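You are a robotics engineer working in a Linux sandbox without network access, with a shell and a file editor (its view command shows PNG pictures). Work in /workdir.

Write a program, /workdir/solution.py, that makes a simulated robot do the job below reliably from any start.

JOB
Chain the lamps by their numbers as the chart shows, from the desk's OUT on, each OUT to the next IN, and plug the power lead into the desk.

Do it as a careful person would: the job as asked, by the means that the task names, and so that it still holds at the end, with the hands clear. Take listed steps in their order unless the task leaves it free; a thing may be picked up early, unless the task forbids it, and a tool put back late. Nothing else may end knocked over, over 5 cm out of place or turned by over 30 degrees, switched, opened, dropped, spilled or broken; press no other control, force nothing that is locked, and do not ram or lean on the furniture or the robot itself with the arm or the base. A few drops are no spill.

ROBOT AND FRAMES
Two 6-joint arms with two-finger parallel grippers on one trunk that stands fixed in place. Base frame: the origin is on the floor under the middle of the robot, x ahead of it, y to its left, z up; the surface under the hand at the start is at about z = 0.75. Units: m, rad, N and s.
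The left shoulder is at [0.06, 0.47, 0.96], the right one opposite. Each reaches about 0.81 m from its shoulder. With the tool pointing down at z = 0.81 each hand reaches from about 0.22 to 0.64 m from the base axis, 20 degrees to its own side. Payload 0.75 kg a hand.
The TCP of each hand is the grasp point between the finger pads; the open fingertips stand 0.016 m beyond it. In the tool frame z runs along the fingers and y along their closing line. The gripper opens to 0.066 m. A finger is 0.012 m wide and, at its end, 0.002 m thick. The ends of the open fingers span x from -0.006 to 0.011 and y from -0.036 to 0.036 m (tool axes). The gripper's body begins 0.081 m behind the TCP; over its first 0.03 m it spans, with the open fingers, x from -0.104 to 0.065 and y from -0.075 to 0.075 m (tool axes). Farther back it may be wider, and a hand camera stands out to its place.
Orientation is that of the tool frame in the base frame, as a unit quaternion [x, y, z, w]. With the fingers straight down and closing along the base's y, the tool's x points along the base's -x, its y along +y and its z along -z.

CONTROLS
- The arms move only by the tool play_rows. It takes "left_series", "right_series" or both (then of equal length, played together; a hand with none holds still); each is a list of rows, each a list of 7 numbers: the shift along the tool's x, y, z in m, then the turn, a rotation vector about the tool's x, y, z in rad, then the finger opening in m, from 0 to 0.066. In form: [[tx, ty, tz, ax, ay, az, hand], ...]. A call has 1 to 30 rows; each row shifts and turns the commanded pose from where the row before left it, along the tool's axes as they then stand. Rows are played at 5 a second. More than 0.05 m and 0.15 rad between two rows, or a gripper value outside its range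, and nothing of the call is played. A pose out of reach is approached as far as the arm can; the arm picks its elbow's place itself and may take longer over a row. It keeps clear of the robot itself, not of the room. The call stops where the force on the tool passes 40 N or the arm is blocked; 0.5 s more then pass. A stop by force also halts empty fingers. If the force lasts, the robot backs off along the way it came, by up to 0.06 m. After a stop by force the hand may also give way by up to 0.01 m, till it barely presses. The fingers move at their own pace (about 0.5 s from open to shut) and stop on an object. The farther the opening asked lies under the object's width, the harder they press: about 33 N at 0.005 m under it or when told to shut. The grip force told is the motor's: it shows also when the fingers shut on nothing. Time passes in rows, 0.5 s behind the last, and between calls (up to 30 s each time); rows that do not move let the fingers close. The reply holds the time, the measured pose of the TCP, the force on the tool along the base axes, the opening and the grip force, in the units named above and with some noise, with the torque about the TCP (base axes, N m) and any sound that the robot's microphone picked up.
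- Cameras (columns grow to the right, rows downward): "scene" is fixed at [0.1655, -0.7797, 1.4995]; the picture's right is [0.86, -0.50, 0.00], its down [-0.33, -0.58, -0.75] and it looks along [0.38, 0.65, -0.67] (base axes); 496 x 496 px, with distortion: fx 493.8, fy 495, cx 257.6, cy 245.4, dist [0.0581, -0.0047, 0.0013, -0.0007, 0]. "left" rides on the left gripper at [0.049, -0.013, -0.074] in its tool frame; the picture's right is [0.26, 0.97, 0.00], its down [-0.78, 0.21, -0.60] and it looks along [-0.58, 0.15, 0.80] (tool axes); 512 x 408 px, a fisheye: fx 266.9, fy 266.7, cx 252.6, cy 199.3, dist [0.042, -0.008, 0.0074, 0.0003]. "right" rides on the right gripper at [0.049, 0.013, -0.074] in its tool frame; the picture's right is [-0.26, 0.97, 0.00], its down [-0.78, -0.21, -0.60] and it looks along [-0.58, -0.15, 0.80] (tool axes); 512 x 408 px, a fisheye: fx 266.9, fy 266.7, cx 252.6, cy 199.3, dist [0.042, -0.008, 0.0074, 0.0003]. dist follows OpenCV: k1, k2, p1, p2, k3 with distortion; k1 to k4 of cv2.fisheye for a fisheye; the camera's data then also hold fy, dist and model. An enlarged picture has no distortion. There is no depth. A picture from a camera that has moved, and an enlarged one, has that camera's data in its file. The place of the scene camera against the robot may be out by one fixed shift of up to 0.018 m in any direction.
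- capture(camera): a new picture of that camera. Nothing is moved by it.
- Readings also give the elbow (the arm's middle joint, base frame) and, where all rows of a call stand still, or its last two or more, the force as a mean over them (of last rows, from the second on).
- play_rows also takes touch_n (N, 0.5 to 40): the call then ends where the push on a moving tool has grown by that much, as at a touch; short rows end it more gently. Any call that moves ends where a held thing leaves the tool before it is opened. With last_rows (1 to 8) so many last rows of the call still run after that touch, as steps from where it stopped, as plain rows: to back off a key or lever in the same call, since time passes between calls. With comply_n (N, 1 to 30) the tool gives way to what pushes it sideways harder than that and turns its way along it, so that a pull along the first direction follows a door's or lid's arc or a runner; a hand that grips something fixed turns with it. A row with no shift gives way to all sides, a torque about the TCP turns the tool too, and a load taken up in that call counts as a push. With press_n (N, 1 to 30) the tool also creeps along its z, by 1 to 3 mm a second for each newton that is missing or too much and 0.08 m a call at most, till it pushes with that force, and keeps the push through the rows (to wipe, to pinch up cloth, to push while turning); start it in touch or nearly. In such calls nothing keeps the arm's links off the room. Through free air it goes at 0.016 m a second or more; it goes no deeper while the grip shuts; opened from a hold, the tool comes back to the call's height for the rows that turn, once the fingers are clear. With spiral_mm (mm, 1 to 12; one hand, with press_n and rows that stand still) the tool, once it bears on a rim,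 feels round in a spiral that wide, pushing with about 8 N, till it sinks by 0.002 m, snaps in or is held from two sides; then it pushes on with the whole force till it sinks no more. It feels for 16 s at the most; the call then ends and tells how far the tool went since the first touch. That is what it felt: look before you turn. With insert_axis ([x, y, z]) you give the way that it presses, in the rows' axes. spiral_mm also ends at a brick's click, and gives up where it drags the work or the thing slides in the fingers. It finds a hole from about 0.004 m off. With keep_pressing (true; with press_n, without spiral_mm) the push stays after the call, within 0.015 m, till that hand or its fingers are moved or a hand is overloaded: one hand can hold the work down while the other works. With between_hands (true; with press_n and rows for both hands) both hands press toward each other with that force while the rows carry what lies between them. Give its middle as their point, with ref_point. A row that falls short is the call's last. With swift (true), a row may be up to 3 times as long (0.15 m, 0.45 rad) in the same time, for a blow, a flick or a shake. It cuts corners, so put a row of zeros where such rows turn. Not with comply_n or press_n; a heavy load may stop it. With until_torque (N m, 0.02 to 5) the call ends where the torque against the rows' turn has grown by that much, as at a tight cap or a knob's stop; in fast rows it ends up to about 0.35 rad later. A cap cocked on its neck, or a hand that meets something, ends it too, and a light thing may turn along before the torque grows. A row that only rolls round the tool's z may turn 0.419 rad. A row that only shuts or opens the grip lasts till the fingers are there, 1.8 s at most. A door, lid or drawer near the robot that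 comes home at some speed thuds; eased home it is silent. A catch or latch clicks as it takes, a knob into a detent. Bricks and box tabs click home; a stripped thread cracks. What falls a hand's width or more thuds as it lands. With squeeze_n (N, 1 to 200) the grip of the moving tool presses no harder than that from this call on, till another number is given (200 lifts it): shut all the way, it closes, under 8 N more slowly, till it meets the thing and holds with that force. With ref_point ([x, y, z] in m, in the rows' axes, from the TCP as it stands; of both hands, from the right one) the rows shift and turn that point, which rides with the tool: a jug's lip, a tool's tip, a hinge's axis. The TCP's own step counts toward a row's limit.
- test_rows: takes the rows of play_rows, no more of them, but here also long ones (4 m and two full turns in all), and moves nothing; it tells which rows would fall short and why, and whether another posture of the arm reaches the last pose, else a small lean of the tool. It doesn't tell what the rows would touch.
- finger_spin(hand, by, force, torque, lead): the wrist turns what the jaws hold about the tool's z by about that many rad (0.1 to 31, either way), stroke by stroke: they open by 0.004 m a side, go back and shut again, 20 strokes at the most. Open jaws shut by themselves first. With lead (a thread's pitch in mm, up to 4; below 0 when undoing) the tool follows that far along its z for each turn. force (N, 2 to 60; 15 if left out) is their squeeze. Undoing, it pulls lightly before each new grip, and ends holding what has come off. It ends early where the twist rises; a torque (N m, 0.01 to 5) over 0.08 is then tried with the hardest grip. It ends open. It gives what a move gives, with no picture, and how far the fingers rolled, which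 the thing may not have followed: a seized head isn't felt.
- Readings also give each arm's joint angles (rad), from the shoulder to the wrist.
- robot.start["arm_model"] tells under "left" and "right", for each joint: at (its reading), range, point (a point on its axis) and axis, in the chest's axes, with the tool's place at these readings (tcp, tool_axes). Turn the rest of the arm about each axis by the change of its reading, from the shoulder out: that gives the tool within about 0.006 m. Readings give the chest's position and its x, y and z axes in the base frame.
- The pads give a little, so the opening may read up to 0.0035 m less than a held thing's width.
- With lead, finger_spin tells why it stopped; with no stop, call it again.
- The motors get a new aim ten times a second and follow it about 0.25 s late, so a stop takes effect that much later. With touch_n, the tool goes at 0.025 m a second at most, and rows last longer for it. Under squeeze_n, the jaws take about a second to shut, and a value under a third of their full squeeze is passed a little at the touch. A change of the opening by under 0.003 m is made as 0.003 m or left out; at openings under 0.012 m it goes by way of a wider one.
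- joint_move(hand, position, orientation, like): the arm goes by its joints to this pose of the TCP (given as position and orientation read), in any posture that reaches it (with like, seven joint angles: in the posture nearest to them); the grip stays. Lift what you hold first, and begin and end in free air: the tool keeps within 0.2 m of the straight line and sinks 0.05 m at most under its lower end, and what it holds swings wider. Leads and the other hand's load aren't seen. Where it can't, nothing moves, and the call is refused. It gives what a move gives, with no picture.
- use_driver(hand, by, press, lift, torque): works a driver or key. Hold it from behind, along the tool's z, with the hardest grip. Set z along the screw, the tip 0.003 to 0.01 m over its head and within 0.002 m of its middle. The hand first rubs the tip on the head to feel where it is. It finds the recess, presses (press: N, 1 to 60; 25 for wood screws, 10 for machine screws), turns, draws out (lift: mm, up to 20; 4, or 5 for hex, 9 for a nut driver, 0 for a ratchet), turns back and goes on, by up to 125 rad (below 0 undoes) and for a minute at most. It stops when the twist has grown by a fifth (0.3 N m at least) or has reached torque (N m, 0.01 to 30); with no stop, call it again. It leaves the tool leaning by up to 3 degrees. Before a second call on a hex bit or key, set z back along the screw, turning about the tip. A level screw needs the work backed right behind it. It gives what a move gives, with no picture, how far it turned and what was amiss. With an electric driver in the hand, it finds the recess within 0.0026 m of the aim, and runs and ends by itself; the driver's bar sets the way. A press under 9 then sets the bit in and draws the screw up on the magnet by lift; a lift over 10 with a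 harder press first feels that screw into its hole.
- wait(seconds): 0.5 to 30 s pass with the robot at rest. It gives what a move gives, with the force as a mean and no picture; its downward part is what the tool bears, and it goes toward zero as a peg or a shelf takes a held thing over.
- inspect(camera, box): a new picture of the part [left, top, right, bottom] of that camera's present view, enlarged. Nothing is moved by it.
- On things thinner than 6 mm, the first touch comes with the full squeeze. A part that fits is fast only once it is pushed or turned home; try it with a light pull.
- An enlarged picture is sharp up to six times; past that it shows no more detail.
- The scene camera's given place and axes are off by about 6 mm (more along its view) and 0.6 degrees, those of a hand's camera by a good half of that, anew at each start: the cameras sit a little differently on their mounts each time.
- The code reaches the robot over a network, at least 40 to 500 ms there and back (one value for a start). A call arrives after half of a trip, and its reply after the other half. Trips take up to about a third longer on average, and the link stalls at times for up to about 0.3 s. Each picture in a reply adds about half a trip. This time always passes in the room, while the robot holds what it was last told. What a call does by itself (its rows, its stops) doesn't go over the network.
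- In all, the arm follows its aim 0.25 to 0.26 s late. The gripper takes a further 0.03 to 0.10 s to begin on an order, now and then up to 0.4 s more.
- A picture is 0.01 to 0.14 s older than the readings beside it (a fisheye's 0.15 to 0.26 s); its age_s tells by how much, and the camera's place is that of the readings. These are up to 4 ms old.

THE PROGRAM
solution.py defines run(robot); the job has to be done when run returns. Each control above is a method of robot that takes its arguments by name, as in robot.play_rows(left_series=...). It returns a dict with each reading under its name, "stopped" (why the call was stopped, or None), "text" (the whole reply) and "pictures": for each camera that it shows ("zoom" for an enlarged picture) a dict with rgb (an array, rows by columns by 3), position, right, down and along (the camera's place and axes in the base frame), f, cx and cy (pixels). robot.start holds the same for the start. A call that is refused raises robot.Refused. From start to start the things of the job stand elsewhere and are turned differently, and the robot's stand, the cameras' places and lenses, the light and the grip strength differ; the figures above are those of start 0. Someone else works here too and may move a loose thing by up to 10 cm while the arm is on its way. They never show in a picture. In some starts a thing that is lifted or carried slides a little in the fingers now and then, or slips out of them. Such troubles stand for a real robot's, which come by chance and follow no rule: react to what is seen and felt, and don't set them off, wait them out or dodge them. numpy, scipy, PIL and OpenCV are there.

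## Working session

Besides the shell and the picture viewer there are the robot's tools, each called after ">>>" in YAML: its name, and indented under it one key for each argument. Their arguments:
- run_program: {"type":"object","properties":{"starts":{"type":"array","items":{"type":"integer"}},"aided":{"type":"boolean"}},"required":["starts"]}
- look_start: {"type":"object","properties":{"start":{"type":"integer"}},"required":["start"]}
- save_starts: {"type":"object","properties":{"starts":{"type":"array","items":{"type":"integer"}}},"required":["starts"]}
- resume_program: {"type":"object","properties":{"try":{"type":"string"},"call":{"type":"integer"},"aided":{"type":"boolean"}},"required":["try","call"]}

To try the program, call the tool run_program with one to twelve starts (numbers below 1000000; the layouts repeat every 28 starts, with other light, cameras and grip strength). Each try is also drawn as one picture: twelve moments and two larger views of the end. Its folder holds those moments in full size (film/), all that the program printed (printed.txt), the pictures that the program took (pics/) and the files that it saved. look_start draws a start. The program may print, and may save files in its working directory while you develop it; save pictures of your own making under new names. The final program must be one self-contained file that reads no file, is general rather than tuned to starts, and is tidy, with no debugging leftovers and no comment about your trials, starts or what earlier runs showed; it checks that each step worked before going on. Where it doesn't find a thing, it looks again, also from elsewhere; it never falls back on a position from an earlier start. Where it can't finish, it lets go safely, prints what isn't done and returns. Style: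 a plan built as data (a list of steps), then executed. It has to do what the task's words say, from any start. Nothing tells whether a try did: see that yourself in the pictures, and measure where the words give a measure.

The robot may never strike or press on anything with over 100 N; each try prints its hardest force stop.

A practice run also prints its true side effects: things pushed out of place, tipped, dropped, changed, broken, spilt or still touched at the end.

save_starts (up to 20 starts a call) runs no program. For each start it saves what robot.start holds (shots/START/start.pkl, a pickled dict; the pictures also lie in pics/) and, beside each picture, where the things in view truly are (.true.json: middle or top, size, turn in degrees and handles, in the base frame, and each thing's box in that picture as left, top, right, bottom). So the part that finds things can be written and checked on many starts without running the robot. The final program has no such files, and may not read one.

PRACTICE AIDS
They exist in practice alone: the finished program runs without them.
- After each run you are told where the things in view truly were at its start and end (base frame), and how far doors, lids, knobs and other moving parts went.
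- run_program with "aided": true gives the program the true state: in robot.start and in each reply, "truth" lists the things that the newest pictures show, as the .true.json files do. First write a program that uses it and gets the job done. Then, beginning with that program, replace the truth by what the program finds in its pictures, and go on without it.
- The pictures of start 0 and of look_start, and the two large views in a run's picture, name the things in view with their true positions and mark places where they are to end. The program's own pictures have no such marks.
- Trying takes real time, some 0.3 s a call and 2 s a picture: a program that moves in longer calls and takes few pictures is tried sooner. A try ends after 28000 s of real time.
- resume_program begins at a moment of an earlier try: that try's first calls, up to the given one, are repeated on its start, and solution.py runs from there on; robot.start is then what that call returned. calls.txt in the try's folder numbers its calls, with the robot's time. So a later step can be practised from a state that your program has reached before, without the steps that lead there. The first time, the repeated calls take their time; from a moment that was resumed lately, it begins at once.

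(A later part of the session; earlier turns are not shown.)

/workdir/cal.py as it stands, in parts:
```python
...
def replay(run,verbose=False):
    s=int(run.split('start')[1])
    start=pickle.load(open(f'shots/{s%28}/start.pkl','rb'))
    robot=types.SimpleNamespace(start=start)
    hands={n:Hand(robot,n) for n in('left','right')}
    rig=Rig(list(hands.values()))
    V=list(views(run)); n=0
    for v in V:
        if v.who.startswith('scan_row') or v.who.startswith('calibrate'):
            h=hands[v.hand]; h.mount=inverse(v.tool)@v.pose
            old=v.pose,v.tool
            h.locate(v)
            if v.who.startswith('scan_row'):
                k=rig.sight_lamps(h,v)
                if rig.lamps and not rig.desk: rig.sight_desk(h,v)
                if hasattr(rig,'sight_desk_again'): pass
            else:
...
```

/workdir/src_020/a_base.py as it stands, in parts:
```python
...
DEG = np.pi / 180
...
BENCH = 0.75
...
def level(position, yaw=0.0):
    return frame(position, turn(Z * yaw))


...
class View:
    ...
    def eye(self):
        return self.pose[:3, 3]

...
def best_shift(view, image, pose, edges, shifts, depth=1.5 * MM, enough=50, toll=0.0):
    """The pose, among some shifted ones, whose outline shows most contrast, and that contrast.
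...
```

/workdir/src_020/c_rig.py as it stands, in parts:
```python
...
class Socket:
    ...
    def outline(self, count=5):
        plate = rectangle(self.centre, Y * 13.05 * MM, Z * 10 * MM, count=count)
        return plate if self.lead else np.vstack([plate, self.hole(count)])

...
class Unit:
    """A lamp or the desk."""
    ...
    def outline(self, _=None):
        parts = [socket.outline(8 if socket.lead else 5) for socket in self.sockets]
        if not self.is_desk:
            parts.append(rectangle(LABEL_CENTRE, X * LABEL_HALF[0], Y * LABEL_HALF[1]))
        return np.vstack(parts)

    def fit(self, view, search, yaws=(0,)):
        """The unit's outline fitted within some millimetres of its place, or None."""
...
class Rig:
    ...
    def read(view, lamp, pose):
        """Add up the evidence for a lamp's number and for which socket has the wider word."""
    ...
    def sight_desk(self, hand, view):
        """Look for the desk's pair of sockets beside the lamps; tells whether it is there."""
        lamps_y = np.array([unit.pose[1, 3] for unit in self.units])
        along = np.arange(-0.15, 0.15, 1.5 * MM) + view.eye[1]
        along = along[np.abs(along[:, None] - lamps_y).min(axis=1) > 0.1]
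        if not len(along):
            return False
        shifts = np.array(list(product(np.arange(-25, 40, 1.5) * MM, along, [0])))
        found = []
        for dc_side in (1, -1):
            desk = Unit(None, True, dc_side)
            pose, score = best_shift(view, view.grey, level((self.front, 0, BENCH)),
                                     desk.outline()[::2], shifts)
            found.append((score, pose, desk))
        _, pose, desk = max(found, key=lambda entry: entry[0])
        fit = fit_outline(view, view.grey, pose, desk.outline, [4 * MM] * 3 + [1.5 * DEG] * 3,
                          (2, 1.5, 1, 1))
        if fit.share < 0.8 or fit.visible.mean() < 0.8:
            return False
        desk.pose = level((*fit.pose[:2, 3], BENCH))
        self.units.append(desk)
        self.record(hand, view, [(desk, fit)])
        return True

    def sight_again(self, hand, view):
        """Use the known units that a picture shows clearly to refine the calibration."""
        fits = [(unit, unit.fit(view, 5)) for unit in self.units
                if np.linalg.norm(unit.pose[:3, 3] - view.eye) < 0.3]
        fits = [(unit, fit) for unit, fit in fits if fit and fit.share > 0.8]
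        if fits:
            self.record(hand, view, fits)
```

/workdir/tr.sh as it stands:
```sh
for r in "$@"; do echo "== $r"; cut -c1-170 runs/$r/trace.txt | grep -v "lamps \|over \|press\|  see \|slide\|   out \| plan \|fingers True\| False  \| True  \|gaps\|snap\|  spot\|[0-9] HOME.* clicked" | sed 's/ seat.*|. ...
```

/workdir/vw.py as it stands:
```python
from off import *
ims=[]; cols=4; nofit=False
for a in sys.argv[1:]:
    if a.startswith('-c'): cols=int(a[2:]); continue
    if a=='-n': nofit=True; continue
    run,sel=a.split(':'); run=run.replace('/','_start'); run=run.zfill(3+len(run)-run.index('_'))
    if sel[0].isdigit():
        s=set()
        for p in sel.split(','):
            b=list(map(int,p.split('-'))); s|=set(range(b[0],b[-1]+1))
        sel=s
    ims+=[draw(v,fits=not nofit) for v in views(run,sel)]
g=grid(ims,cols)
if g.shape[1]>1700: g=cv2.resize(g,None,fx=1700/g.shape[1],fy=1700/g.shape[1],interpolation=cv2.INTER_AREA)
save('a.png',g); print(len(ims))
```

```bash
cd /workdir && python3 - <<'E'
import re
p='src/c_rig.py'; s=open(p).read()
s=s.replace('''        fits = [(unit, unit.fit(view, 5)) for unit in self.units
                if np.linalg.norm(unit.pose[:3, 3] - view.eye) < 0.3]
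''','''        fits = [(unit, unit.fit(view, 5) or unit.fit(view, 26)) for unit in self.units
                if abs(unit.pose[1, 3] - view.eye[1]) < 0.2]
''')
s=s.replace('''        for dc_side in (1, -1):
            desk = Unit(None, True, dc_side)
            pose, score = best_shift(view, view.grey, level((self.front, 0, BENCH)),
                                     desk.outline()[::2], shifts)
''','''        for dc_side, yaw in product((1, -1), np.array([0, 3, -3, 6, -6, 9, -9]) * DEG):
            desk = Unit(None, True, dc_side)
            pose, score = best_shift(view, view.grey, level((self.front, 0, BENCH), yaw),
                                     desk.outline()[::2], shifts)
''')
open(p,'w').write(s)
E
(python3 cal.py runs/020_* runs/021_start1[2-4] > /tmp/a1 &  python3 cal.py runs/021_start1[5-9] runs/021_start2* > /tmp/a2; wait); cat /tmp/a1 /tmp/a2
sed -i "s/or v.who.startswith('calibrate'):/or v.who.startswith('calibrate') or (os.environ.get('OV') and v.who.startswith('overlook<find_leads')):/" cal.py
(OV=1 python3 cal.py runs/020_* runs/021_start1[2-4] > /tmp/a1 &  OV=1 python3 cal.py runs/021_start1[5-9] runs/021_start2* > /tmp/a2; wait); cat /tmp/a1 /tmp/a2
```

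```text
020_start10 units 6 cal fits 10 | over-vs-near mean 2.6 max 8.2 | z mean 1.0 rms 1.5 max 3.2 | unit z,r,p,y rms [0.68 0.15 0.41 0.28]
020_start11 units 6 cal fits 10 | over-vs-near mean 7.1 max 11.8 | z mean 0.1 rms 1.8 max 3.5 | unit z,r,p,y rms [2.08 0.42 0.6  1.2 ]
020_start5 units 6 cal fits 10 | over-vs-near mean 1.5 max 4.0 | z mean 0.8 rms 1.7 max 3.6 | unit z,r,p,y rms [0.26 0.14 0.23 0.35]
020_start7 units 6 cal fits 12 | over-vs-near mean 2.8 max 4.8 | z mean 1.0 rms 1.8 max 4.8 | unit z,r,p,y rms [0.51 0.17 0.33 0.55]
020_start8 units 6 cal fits 11 | over-vs-near mean 4.4 max 9.8 | z mean -0.3 rms 1.5 max 2.5 | unit z,r,p,y rms [0.88 0.2  0.71 0.43]
020_start9 units 6 cal fits 11 | over-vs-near mean 2.9 max 6.9 | z mean 0.5 rms 1.4 max 3.5 | unit z,r,p,y rms [1.02 0.28 0.54 0.3 ]
021_start12 units 6 cal fits 11 | over-vs-near mean 3.8 max 8.8 | z mean -0.1 rms 1.1 max 2.0 | unit z,r,p,y rms [1.08 0.16 0.57 0.42]
021_start13 units 6 cal fits  8 | over-vs-near mean 4.4 max 8.5 | z mean -0.7 rms 1.1 max 2.2 | unit z,r,p,y rms [0.86 0.29 0.56 0.68]
021_start14 units 6 cal fits  9 | over-vs-near mean 2.4 max 8.1 | z mean 0.3 rms 1.0 max 2.0 | unit z,r,p,y rms [0.38 0.15 0.37 0.3 ]
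021_start15 units 6 cal fits  0 | over-vs-near mean 0.0 max 0.0 | z mean 0.0 rms 0.0 max 0.0 | unit z,r,p,y rms [0. 0. 0. 0.]
021_start16 units 6 cal fits 10 | over-vs-near mean 7.8 max 13.0 | z mean 1.5 rms 2.1 max 4.7 | unit z,r,p,y rms [2.01 0.07 1.34 0.48]
021_start17 units 6 cal fits 10 | over-vs-near mean 1.1 max 1.9 | z mean 0.5 rms 1.2 max 2.5 | unit z,r,p,y rms [0.48 0.16 0.23 0.2 ]
021_start18 units 6 cal fits 10 | over-vs-near mean 5.2 max 13.4 | z mean 0.7 rms 1.5 max 2.3 | unit z,r,p,y rms [0.48 0.36 0.72 0.55]
021_start19 units 6 cal fits 10 | over-vs-near mean 2.5 max 4.7 | z mean 0.0 rms 1.1 max 2.9 | unit z,r,p,y rms [0.62 0.14 0.38 1.15]
021_start20 units 6 cal fits  9 | over-vs-near mean 1.8 max 9.5 | z mean 0.3 rms 1.2 max 2.3 | unit z,r,p,y rms [0.57 0.21 0.26 0.21]
021_start21 units 6 cal fits 10 | over-vs-near mean 2.9 max 5.7 | z mean 0.2 rms 0.7 max 1.3 | unit z,r,p,y rms [0.96 0.08 0.18 0.49]
021_start22 units 6 cal fits 10 | over-vs-near mean 4.0 max 7.5 | z mean 0.0 rms 1.1 max 1.9 | unit z,r,p,y rms [0.56 0.12 0.28 0.66]
021_start23 units 6 cal fits 10 | over-vs-near mean 1.8 max 8.2 | z mean 0.8 rms 1.6 max 3.3 | unit z,r,p,y rms [0.37 0.15 0.37 0.21]
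020_start10 units 6 cal fits 30 | over-vs-near mean 2.7 max 9.4 | z mean 0.9 rms 1.3 max 2.5 | unit z,r,p,y rms [0.66 0.18 0.48 0.27]
020_start11 units 6 cal fits 18 | over-vs-near mean 5.3 max 8.5 | z mean 1.0 rms 1.9 max 4.0 | unit z,r,p,y rms [1.93 0.26 0.98 0.58]
020_start5 units 6 cal fits 19 | over-vs-near mean 1.4 max 3.8 | z mean 0.9 rms 1.7 max 3.5 | unit z,r,p,y rms [0.29 0.11 0.27 0.35]
020_start7 units 6 cal fits 21 | over-vs-near mean 2.6 max 4.8 | z mean 0.9 rms 1.6 max 4.4 | unit z,r,p,y rms [0.52 0.15 0.36 0.53]
020_start8 units 6 cal fits 19 | over-vs-near mean 3.9 max 9.4 | z mean -0.2 rms 1.3 max 2.5 | unit z,r,p,y rms [0.81 0.29 0.68 0.4 ]
020_start9 units 6 cal fits 21 | over-vs-near mean 2.1 max 6.0 | z mean 0.3 rms 1.3 max 3.7 | unit z,r,p,y rms [0.79 0.29 0.36 0.23]
021_start12 units 6 cal fits 19 | over-vs-near mean 3.4 max 10.2 | z mean 0.1 rms 1.0 max 2.0 | unit z,r,p,y rms [1.02 0.21 0.57 0.38]
021_start13 units 6 cal fits 17 | over-vs-near mean 4.1 max 8.4 | z mean -0.4 rms 1.0 max 2.1 | unit z,r,p,y rms [0.58 0.33 0.65 0.49]
021_start14 units 6 cal fits 19 | over-vs-near mean 2.3 max 8.5 | z mean 0.2 rms 1.0 max 1.8 | unit z,r,p,y rms [0.48 0.15 0.34 0.31]
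021_start15 units 6 cal fits  0 | over-vs-near mean 0.0 max 0.0 | z mean 0.0 rms 0.0 max 0.0 | unit z,r,p,y rms [0. 0. 0. 0.]
021_start16 units 6 cal fits 20 | over-vs-near mean 7.7 max 12.7 | z mean 0.6 rms 1.7 max 3.8 | unit z,r,p,y rms [1.29 0.22 1.22 0.34]
021_start17 units 6 cal fits 18 | over-vs-near mean 0.9 max 2.0 | z mean 0.4 rms 1.2 max 2.5 | unit z,r,p,y rms [0.44 0.16 0.2  0.16]
021_start18 units 6 cal fits 23 | over-vs-near mean 3.7 max 10.1 | z mean 0.7 rms 1.5 max 2.4 | unit z,r,p,y rms [0.72 0.29 0.58 0.25]
021_start19 units 6 cal fits 19 | over-vs-near mean 2.5 max 5.1 | z mean -0.1 rms 1.1 max 2.7 | unit z,r,p,y rms [0.56 0.12 0.46 1.24]
021_start20 units 6 cal fits 25 | over-vs-near mean 1.5 max 9.1 | z mean 0.3 rms 1.1 max 2.1 | unit z,r,p,y rms [0.45 0.24 0.31 0.22]
021_start21 units 6 cal fits 20 | over-vs-near mean 2.4 max 4.6 | z mean 0.1 rms 0.7 max 1.4 | unit z,r,p,y rms [0.75 0.07 0.17 0.44]
021_start22 units 6 cal fits 20 | over-vs-near mean 3.6 max 7.2 | z mean 0.1 rms 1.1 max 1.9 | unit z,r,p,y rms [0.55 0.15 0.24 0.36]
021_start23 units 6 cal fits 19 | over-vs-near mean 1.8 max 8.0 | z mean 0.8 rms 1.5 max 3.2 | unit z,r,p,y rms [0.33 0.17 0.34 0.24]
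```

```bash
cd /workdir && sh tr.sh 021_start12 021_start13 021_start18 021_start22
```

```text
== 021_start12
 67 74 SLID 555.3 243.1 750.0 | 0.0 0.0 -0.1 True
 80 87 pick left tilt 18 skew 0 along -17 yel(487,202,-19,0.94) gap 16.0
 116 125 pick left tilt 18 skew 0 along -17 yel(479,139,-26,0.99) gap 16.0
 152 163 IN THE WAY lamp 1's OUT whi(482,-132,16,0.86) of lamp 2's OUT by 21
 161 172 pick right tilt 18 skew 0 along -17 whi(478,-130,16,0.99) gap 16.0
 167 180 put down 482.5 -155.2 h6.1
 179 194 pick left tilt 30 skew 0 along -17 SNUG red(432,100,-22,0.96) gap 16.0
 207 228 STAGING red(423,-7,-59,0.90) for [ 550.5 -126.8]
 216 239 pick left tilt 18 skew 0 along -17 red(422,-7,-59,0.86) gap 16.0
 222 247 put down 376.9 -69.2 h-84.3
 234 264 pick right tilt 18 skew 0 along -17 red(371,-67,-83,0.90) gap 16.0
 267 300 pick right tilt 18 skew 0 along -17 whi(479,-150,12,0.96) gap 16.0
 268 303 !! stopped in row 5 (right hand): the held thing left the tool; the commanded pose is now the measured one None []
 268 303 >>> lamp 2's OUT: the right arm didn't arrive (stopped in row 5 (right hand): the held thing left the tool; the commanded pose is now the measured one)
 284 320 pick right tilt 18 skew 0 along -17 whi(485,-147,12,1.00) gap 16.0
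 319 361 pick right tilt 35 skew 0 along -17 whi(464,-53,35,0.87) gap 16.0
 327 371 !! None None ['right hand out of reach, approached as far as the arm can: row 1 (row 1: joint 2 at its end (1 is at the shoulder); short by 0.005 m and 0.01
 334 380 put down 466.2 -59.6 758.7 | 0.0 0.0 32.6
 337 386 >>> lamp 3's IN: the right arm didn't arrive (out of reach)
 352 404 pick right tilt 35 skew 0 along -17 whi(471,-59,31,0.80) gap 16.0
 392 453 pick right tilt 35 skew 0 along -17 SNUG blu(430,-188,-81,0.93) gap 16.0
 424 490 pick right tilt 18 skew 0 along -17 blu(384,-250,-80,0.85) gap 16.0
 456 525 pick right tilt 18 skew 0 along -17 ora(476,-285,-4,1.00) gap 16.0
 493 560 SLID 553.9 -425.5 750.0 | 0.0 0.0 0.1 True
 504 572 pick right tilt 18 skew 0 along -17 ora(496,-357,-8,0.96) gap 16.0
 559 633 pick left tilt 18 skew 0 along -17 bla(493,287,-8,1.00) gap 16.0
== 021_start13
 63 66 pick left tilt 18 skew 0 along -17 yel(472,166,-22,0.95) gap 15.9
 94 98 pick left tilt 30 skew 0 along -17 yel(484,87,-22,1.00) gap 15.9
 134 143 pick left tilt 35 skew 0 along -17 red(478,-9,-24,0.94) gap 15.9
 159 170 IN THE WAY lamp 2's IN whi(526,-200,1,0.79) of lamp 2's OUT by 4
 168 179 pick right tilt 18 skew 0 along -17 whi(491,-198,0,0.93) gap 15.9
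 174 187 put down 516.6 -212.1 h-4.5
 187 200 pick right tilt 18 skew 0 along -17 red(454,-64,-35,0.93) gap 15.9
 223 236 pick right tilt 18 skew 0 along -17 whi(494,-203,-3,0.97) gap 15.9
 258 270 pick right tilt 35 skew 0 along -17 whi(495,-144,5,1.00) gap 15.9
 294 305 pick right tilt 18 skew 0 along -17 blu(400,-235,23,0.95) gap 15.9
 327 340 pick right tilt 18 skew 0 along -17 blu(490,-315,-37,0.92) gap 15.9
 371 380 pick right tilt 18 skew 0 along -17 ora(458,-395,-86,0.85) gap 15.9
 418 425 SLID 557.1 -468.1 750.0 | 0.0 0.0 0.5 True
 429 437 pick right tilt 18 skew 0 along -17 ora(418,-418,-76,0.90) gap 16.1
 491 495 pick left tilt 18 skew 0 along -17 bla(470,213,2,1.00) gap 15.9
== 021_start18
 79 89 SLID 511.5 234.0 750.0 | 0.0 0.0 -1.5 True
 90 101 pick left tilt 18 skew 0 along -17 yel(450,151,1,0.95) gap 15.8
 126 139 SLID 507.9 94.1 750.0 | 0.0 0.0 -1.2 True
 137 151 pick left tilt 18 skew 0 along -17 yel(451,94,-27,0.97) gap 15.8
 169 186 pick left tilt 18 skew 0 along -17 red(385,39,27,0.95) gap 15.8
 204 228 SLID 503.3 -156.3 750.0 | 0.0 0.0 -0.9 True
 217 241 pick right tilt 18 skew 0 along -17 red(423,-23,-32,0.96) gap 15.8
 251 279 pick right tilt 18 skew 0 along -17 whi(391,-129,-11,0.94) gap 15.8
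 288 320 SLID 502.2 -29.8 750.0 | 0.0 0.0 -1.4 True
 299 332 slid search, q was 0.44 -1.6 0.0 1.8 | 0.0 -6.0 -0.0
 299 332 pick right tilt 30 skew 0 along -17 whi(415,-48,46,0.43) gap 15.8 the white plug isn't seen in the fingers
 299 332 >>> lamp 3's IN: the white plug isn't seen in the fingers
 313 348 slid search, q was 0.51 1.5 0.0 -1.5 | 0.0 0.0 0.0
 313 348 pick right tilt 30 skew 0 along -17 whi(418,-46,49,0.49) gap 15.8 the white plug isn't seen in the fingers
 313 348 >>> lamp 3's IN: the white plug isn't seen in the fingers
 327 365 slid search, q was 0.53 0.0 0.0 0.0 | 0.0 0.0 0.0
 329 367 slid search, q was 0.61 -0.0 0.0 0.0 | 0.0 0.0 0.0
 329 367 pick right tilt 30 skew 0 along -17 whi(401,-70,47,0.61) gap 15.8
 366 407 pick right tilt 22 skew 0 along -17 blu(395,-170,11,0.90) gap 15.8
 397 443 pick right tilt 18 skew 0 along -17 blu(400,-249,-61,0.95) gap 15.8
 431 479 pick right tilt 18 skew 22 along -17 ora(404,-345,45,1.00) gap 15.8
 464 513 pick right tilt 18 skew 0 along -17 ora(434,-415,-32,0.95) gap 16.1
 519 568 pick left tilt 18 skew 0 along -17 bla(429,293,5,0.92) gap 15.8
== 021_start22
 63 71 pick left tilt 35 skew 0 along -17 yel(486,76,15,0.98) gap 15.8
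 94 108 pick right tilt 35 skew 0 along -17 yel(491,14,0,0.75) gap 15.8
 132 146 pick right tilt 30 skew 0 along -17 red(469,-98,-19,0.94) gap 15.8
 167 184 pick right tilt 18 skew 0 along -17 red(452,-165,-41,0.96) gap 15.8
 188 206 IN THE WAY lamp 2's OUT blu(497,-343,14,0.93) of lamp 3's OUT by 12
 197 216 pick right tilt 18 skew 0 along -17 blu(499,-340,14,0.99) gap 15.8
 203 223 put down 497.9 -354.8 h9.2
 214 235 pick right tilt 18 skew 0 along -17 whi(467,-289,-6,1.00) gap 15.8
 246 268 slid search, q was 0.47 -4.9 0.0 3.5 | 0.0 -12.0 0.0
 246 268 pick right tilt 18 skew 0 along -17 whi(487,-215,38,0.48) gap 15.8 the white plug isn't seen in the fingers
 246 268 >>> lamp 3's IN: the white plug isn't seen in the fingers
 260 283 slid search, q was 0.36 2.9 0.0 3.3 | 0.0 -6.0 0.0
 260 283 pick right tilt 18 skew 0 along -17 whi(485,-210,43,0.46) gap 15.8 the white plug isn't seen in the fingers
 260 283 >>> lamp 3's IN: the white plug isn't seen in the fingers
 274 299 pick right tilt 18 skew 0 along -17 whi(487,-211,41,0.97) gap 15.8
 310 338 pick right tilt 18 skew 0 along -17 blu(500,-355,7,0.97) gap 15.8
 342 372 pick right tilt 18 skew 0 along -17 blu(507,-390,-45,0.97) gap 15.8
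 381 411 pick right tilt 18 skew 0 along -17 ora(454,-485,20,0.99) gap 15.8
 432 459 SLID 563.7 -567.5 750.0 | 0.0 0.0 0.9 True
 443 471 pick right tilt 18 skew 0 along -17 ora(480,-552,-33,0.97) gap 15.8
 498 526 pick left tilt 18 skew 0 along -17 bla(495,157,3,0.93) gap 15.8
```

```bash
cd /workdir && sh tr.sh 021_start14 021_start17 021_start19 021_start20 021_start21 021_start23
```

```text
== 021_start14
 63 74 pick left tilt 18 skew 0 along -17 yel(444,201,0,0.95) gap 15.8
 97 112 pick left tilt 18 skew 0 along -17 yel(447,150,-26,0.97) gap 15.8
 120 140 IN THE WAY lamp 1's OUT whi(387,-38,-3,0.85) of lamp 2's OUT by 6
 130 154 pick left tilt 18 skew 0 along -17 whi(388,-31,-4,0.96) gap 15.8
 136 162 put down 387.2 -50.2 h-8.4
 147 175 pick left tilt 18 skew 0 along -17 red(438,93,20,0.93) gap 15.8
 183 224 pick right tilt 30 skew 22 along -17 red(445,42,8,0.96) gap 15.9
 220 265 pick right tilt 18 skew 0 along -17 whi(390,-46,-7,0.95) gap 15.8
 252 304 pick left tilt 26 skew -22 along -17 whi(403,31,27,1.00) gap 15.9
 255 309 slid search, q was 0.61 1.4 0.0 1.8 | 0.0 -6.0 0.0
 291 352 pick right tilt 30 skew 0 along -17 blu(411,-141,20,0.97) gap 15.8
 322 390 pick right tilt 18 skew 0 along -17 blu(432,-199,-53,0.91) gap 15.9
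 358 430 pick right tilt 18 skew 0 along -17 ora(395,-271,-12,0.95) gap 15.9
 392 467 pick right tilt 18 skew 0 along -17 ora(396,-346,-49,0.93) gap 15.9
 454 540 pick left tilt 18 skew 0 along -17 bla(449,364,-3,0.98) gap 15.8
== 021_start17
 87 129 SLID 553.7 201.9 750.0 | 0.0 0.0 -0.0 True
 98 145 pick left tilt 18 skew 0 along -17 yel(477,166,0,0.97) gap 16.0
 134 194 pick left tilt 30 skew 0 along -17 yel(488,99,-19,0.97) gap 16.0
 176 252 IN THE WAY lamp 1's OUT whi(465,-178,21,0.88) of lamp 2's OUT by 5
 185 265 slid search, q was 0.56 -3.4 0.0 3.5 | 0.0 -12.0 0.0
 185 265 pick right tilt 18 skew 0 along -17 whi(464,-177,24,0.68) gap 16.0
 191 274 put down 456.2 -188.9 h18.4
 203 293 pick left tilt 35 skew 0 along -17 red(421,20,30,0.95) gap 16.0
 239 346 pick right tilt 26 skew 0 along -17 red(475,-50,-29,0.94) gap 16.0
 271 392 pick right tilt 18 skew 0 along -17 whi(455,-186,20,0.98) gap 16.0
 304 437 pick right tilt 35 skew -22 along -17 whi(475,-119,15,1.00) gap 16.0
 339 487 pick right tilt 18 skew 0 along -17 blu(456,-247,24,0.97) gap 16.0
 372 535 pick right tilt 18 skew 0 along -17 blu(480,-302,-51,0.97) gap 16.0
 411 588 pick right tilt 18 skew -22 along -17 ora(409,-399,-27,0.96) gap 16.0
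 486 681 SLID 555.4 -474.0 750.0 | 0.0 0.0 0.3 True
 497 697 pick right tilt 18 skew 0 along -17 ora(422,-453,-59,0.96) gap 16.0
 557 776 pick left tilt 18 skew 0 along -17 bla(494,254,-4,0.97) gap 16.0
== 021_start19
 75 86 pick left tilt 18 skew 0 along -17 yel(441,163,28,1.00) gap 15.8
 107 121 pick left tilt 26 skew 0 along -17 yel(493,97,-19,1.00) gap 15.8
 131 148 IN THE WAY lamp 1's OUT whi(530,-164,3,0.88) of lamp 2's OUT by 20
 140 158 pick right tilt 18 skew 0 along -17 whi(499,-164,3,0.93) gap 15.8
 146 167 put down 519.4 -210.3 h-18.2
 158 182 pick left tilt 35 skew 0 along -17 red(475,19,4,0.93) gap 15.8
 196 222 pick right tilt 26 skew 0 along -17 red(489,-50,-24,0.97) gap 15.8
 232 260 pick right tilt 18 skew 0 along -17 whi(501,-200,-16,0.97) gap 15.8
 263 293 pick right tilt 35 skew 0 along -17 whi(506,-115,24,0.95) gap 15.8
 302 334 pick right tilt 26 skew 0 along -17 SNUG blu(459,-168,18,0.84) gap 15.8
 345 378 SLID 564.3 -326.1 750.0 | 0.0 0.0 0.7 True
 356 390 pick right tilt 18 skew 0 along -17 blu(458,-269,-53,0.97) gap 15.8
 387 424 pick right tilt 18 skew 0 along -17 ora(429,-349,23,0.96) gap 15.8
 419 456 pick right tilt 18 skew 0 along -17 ora(476,-431,-35,0.95) gap 16.2
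 475 513 pick left tilt 18 skew 0 along -17 bla(494,214,6,1.00) gap 15.8
== 021_start20
 75 115 pick left tilt 18 skew 0 along -17 yel(420,124,-20,0.95) gap 15.6
 113 166 pick left tilt 18 skew 0 along -17 yel(404,61,-43,0.94) gap 15.6
 144 212 pick left tilt 35 skew 0 along -17 red(402,1,14,0.91) gap 16.0
 185 270 pick right tilt 18 skew 0 along -17 red(430,-70,-30,0.96) gap 15.6
 208 302 IN THE WAY lamp 2's OUT blu(431,-229,36,0.96) of lamp 3's OUT by 14
 217 316 pick right tilt 18 skew 0 along -17 blu(433,-229,36,0.94) gap 15.6
 223 326 put down 410.0 -228.2 h43.9
 234 342 pick right tilt 18 skew 0 along -17 whi(371,-189,-34,0.91) gap 16.0
 271 394 pick right tilt 22 skew 0 along -17 whi(430,-120,33,0.94) gap 16.0
 305 443 pick right tilt 18 skew 0 along -17 blu(411,-226,40,0.92) gap 15.6
 338 490 pick right tilt 18 skew 0 along -17 blu(452,-258,-34,0.96) gap 15.6
 376 541 pick right tilt 18 skew 22 along -17 ora(328,-368,40,0.97) gap 16.0
 412 589 pick right tilt 18 skew 0 along -17 ora(366,-458,-63,0.93) gap 15.6
 474 672 pick left tilt 18 skew 0 along -17 bla(443,228,6,0.93) gap 15.6
== 021_start21
 63 76 pick left tilt 18 skew 0 along -17 yel(439,74,-13,1.00) gap 15.8
 96 114 pick left tilt 35 skew 0 along -17 yel(429,9,-32,0.89) gap 15.8
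 119 143 IN THE WAY lamp 1's OUT whi(448,-198,31,0.88) of lamp 2's OUT by 25
 128 153 pick right tilt 18 skew 0 along -17 whi(447,-204,31,0.99) gap 15.8
 134 162 put down 450.7 -267.2 h-1.4
 145 176 pick right tilt 30 skew 0 along -17 red(406,-51,-5,0.94) gap 15.8
 185 221 pick right tilt 18 skew 0 along -17 red(409,-118,-39,0.94) gap 15.8
 219 259 pick right tilt 18 skew 0 along -17 whi(445,-264,0,0.99) gap 15.8
 250 294 pick right tilt 18 skew 0 along -17 whi(423,-151,38,0.97) gap 15.8
 283 334 pick right tilt 18 skew 0 along -17 SNUG blu(384,-286,-76,0.87) gap 15.8
 320 378 pick right tilt 18 skew 0 along -17 blu(374,-347,-62,0.96) gap 15.8
 353 416 pick right tilt 18 skew 0 along -17 ora(359,-395,-8,0.94) gap 15.8
 392 458 SLID 503.8 -518.4 750.0 | 0.0 0.0 -0.2 True
 403 472 pick right tilt 18 skew 0 along -17 ora(358,-495,-69,0.94) gap 15.8
 458 536 pick left tilt 18 skew 0 along -17 bla(445,138,5,0.96) gap 15.8
 465 544 slid search, q was 0.67 -1.5 0.0 5.4 | 0.0 -24.0 0.0
 480 559 slid search, q was 0.62 -0.4 -0.0 5.0 | 0.0 -12.0 0.0
 499 579 slid search, q was 0.67 -0.1 0.0 -0.3 | -0.0 6.0 0.0
 520 600 follow failed black 512.9 166.2 771.6 | -0.7 -1.7 -1.0 q 0.19 c 0.34
 520 600 NOT HOME the desk's power socket NO CLICK unit 506.8 136.2 750.0 | 0.0 0.0 -0.2
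 535 618 SLID 506.8 135.7 750.0 | 0.0 0.0 -0.2 True
 546 631 pick left tilt 22 skew 0 along -17 bla(452,155,8,0.81) gap 15.8
== 021_start23
 73 110 pick left tilt 18 skew 0 along -17 yel(366,158,23,0.92) gap 16.0
 105 155 pick left tilt 18 skew 0 along -17 yel(391,97,-8,0.97) gap 16.0
 129 190 IN THE WAY lamp 1's OUT whi(380,-180,25,0.85) of lamp 2's OUT by 20
 138 203 pick right tilt 18 skew 0 along -17 whi(380,-178,25,0.97) gap 16.0
 144 213 put down 401.5 -214.6 h8.2
 156 231 pick left tilt 22 skew 0 along -17 red(329,44,36,0.98) gap 16.0
 192 286 SLID 453.7 -208.7 750.0 | 0.0 0.0 -0.0 True
 205 305 pick right tilt 18 skew 0 along -17 red(394,-22,-1,0.95) gap 16.0
 239 353 pick right tilt 18 skew 0 along -17 whi(392,-215,9,0.95) gap 16.0
 270 397 pick right tilt 18 skew 0 along -17 whi(373,-120,39,0.95) gap 16.0
 303 444 pick right tilt 18 skew 0 along -17 blu(350,-171,34,0.87) gap 16.0
 334 490 pick right tilt 18 skew 0 along -17 blu(374,-289,-51,0.95) gap 16.0
 368 538 pick right tilt 18 skew -22 along -17 ora(393,-422,-17,0.99) gap 16.0
 401 582 pick right tilt 18 skew 0 along -17 ora(396,-469,-24,0.95) gap 16.0
 455 653 pick left tilt 18 skew 0 along -17 bla(376,260,2,1.00) gap 16.0
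```

```bash
cd /workdir && python3 vw.py 21/18:290-332 21/22:237-274 -c6
```

```text
26
```

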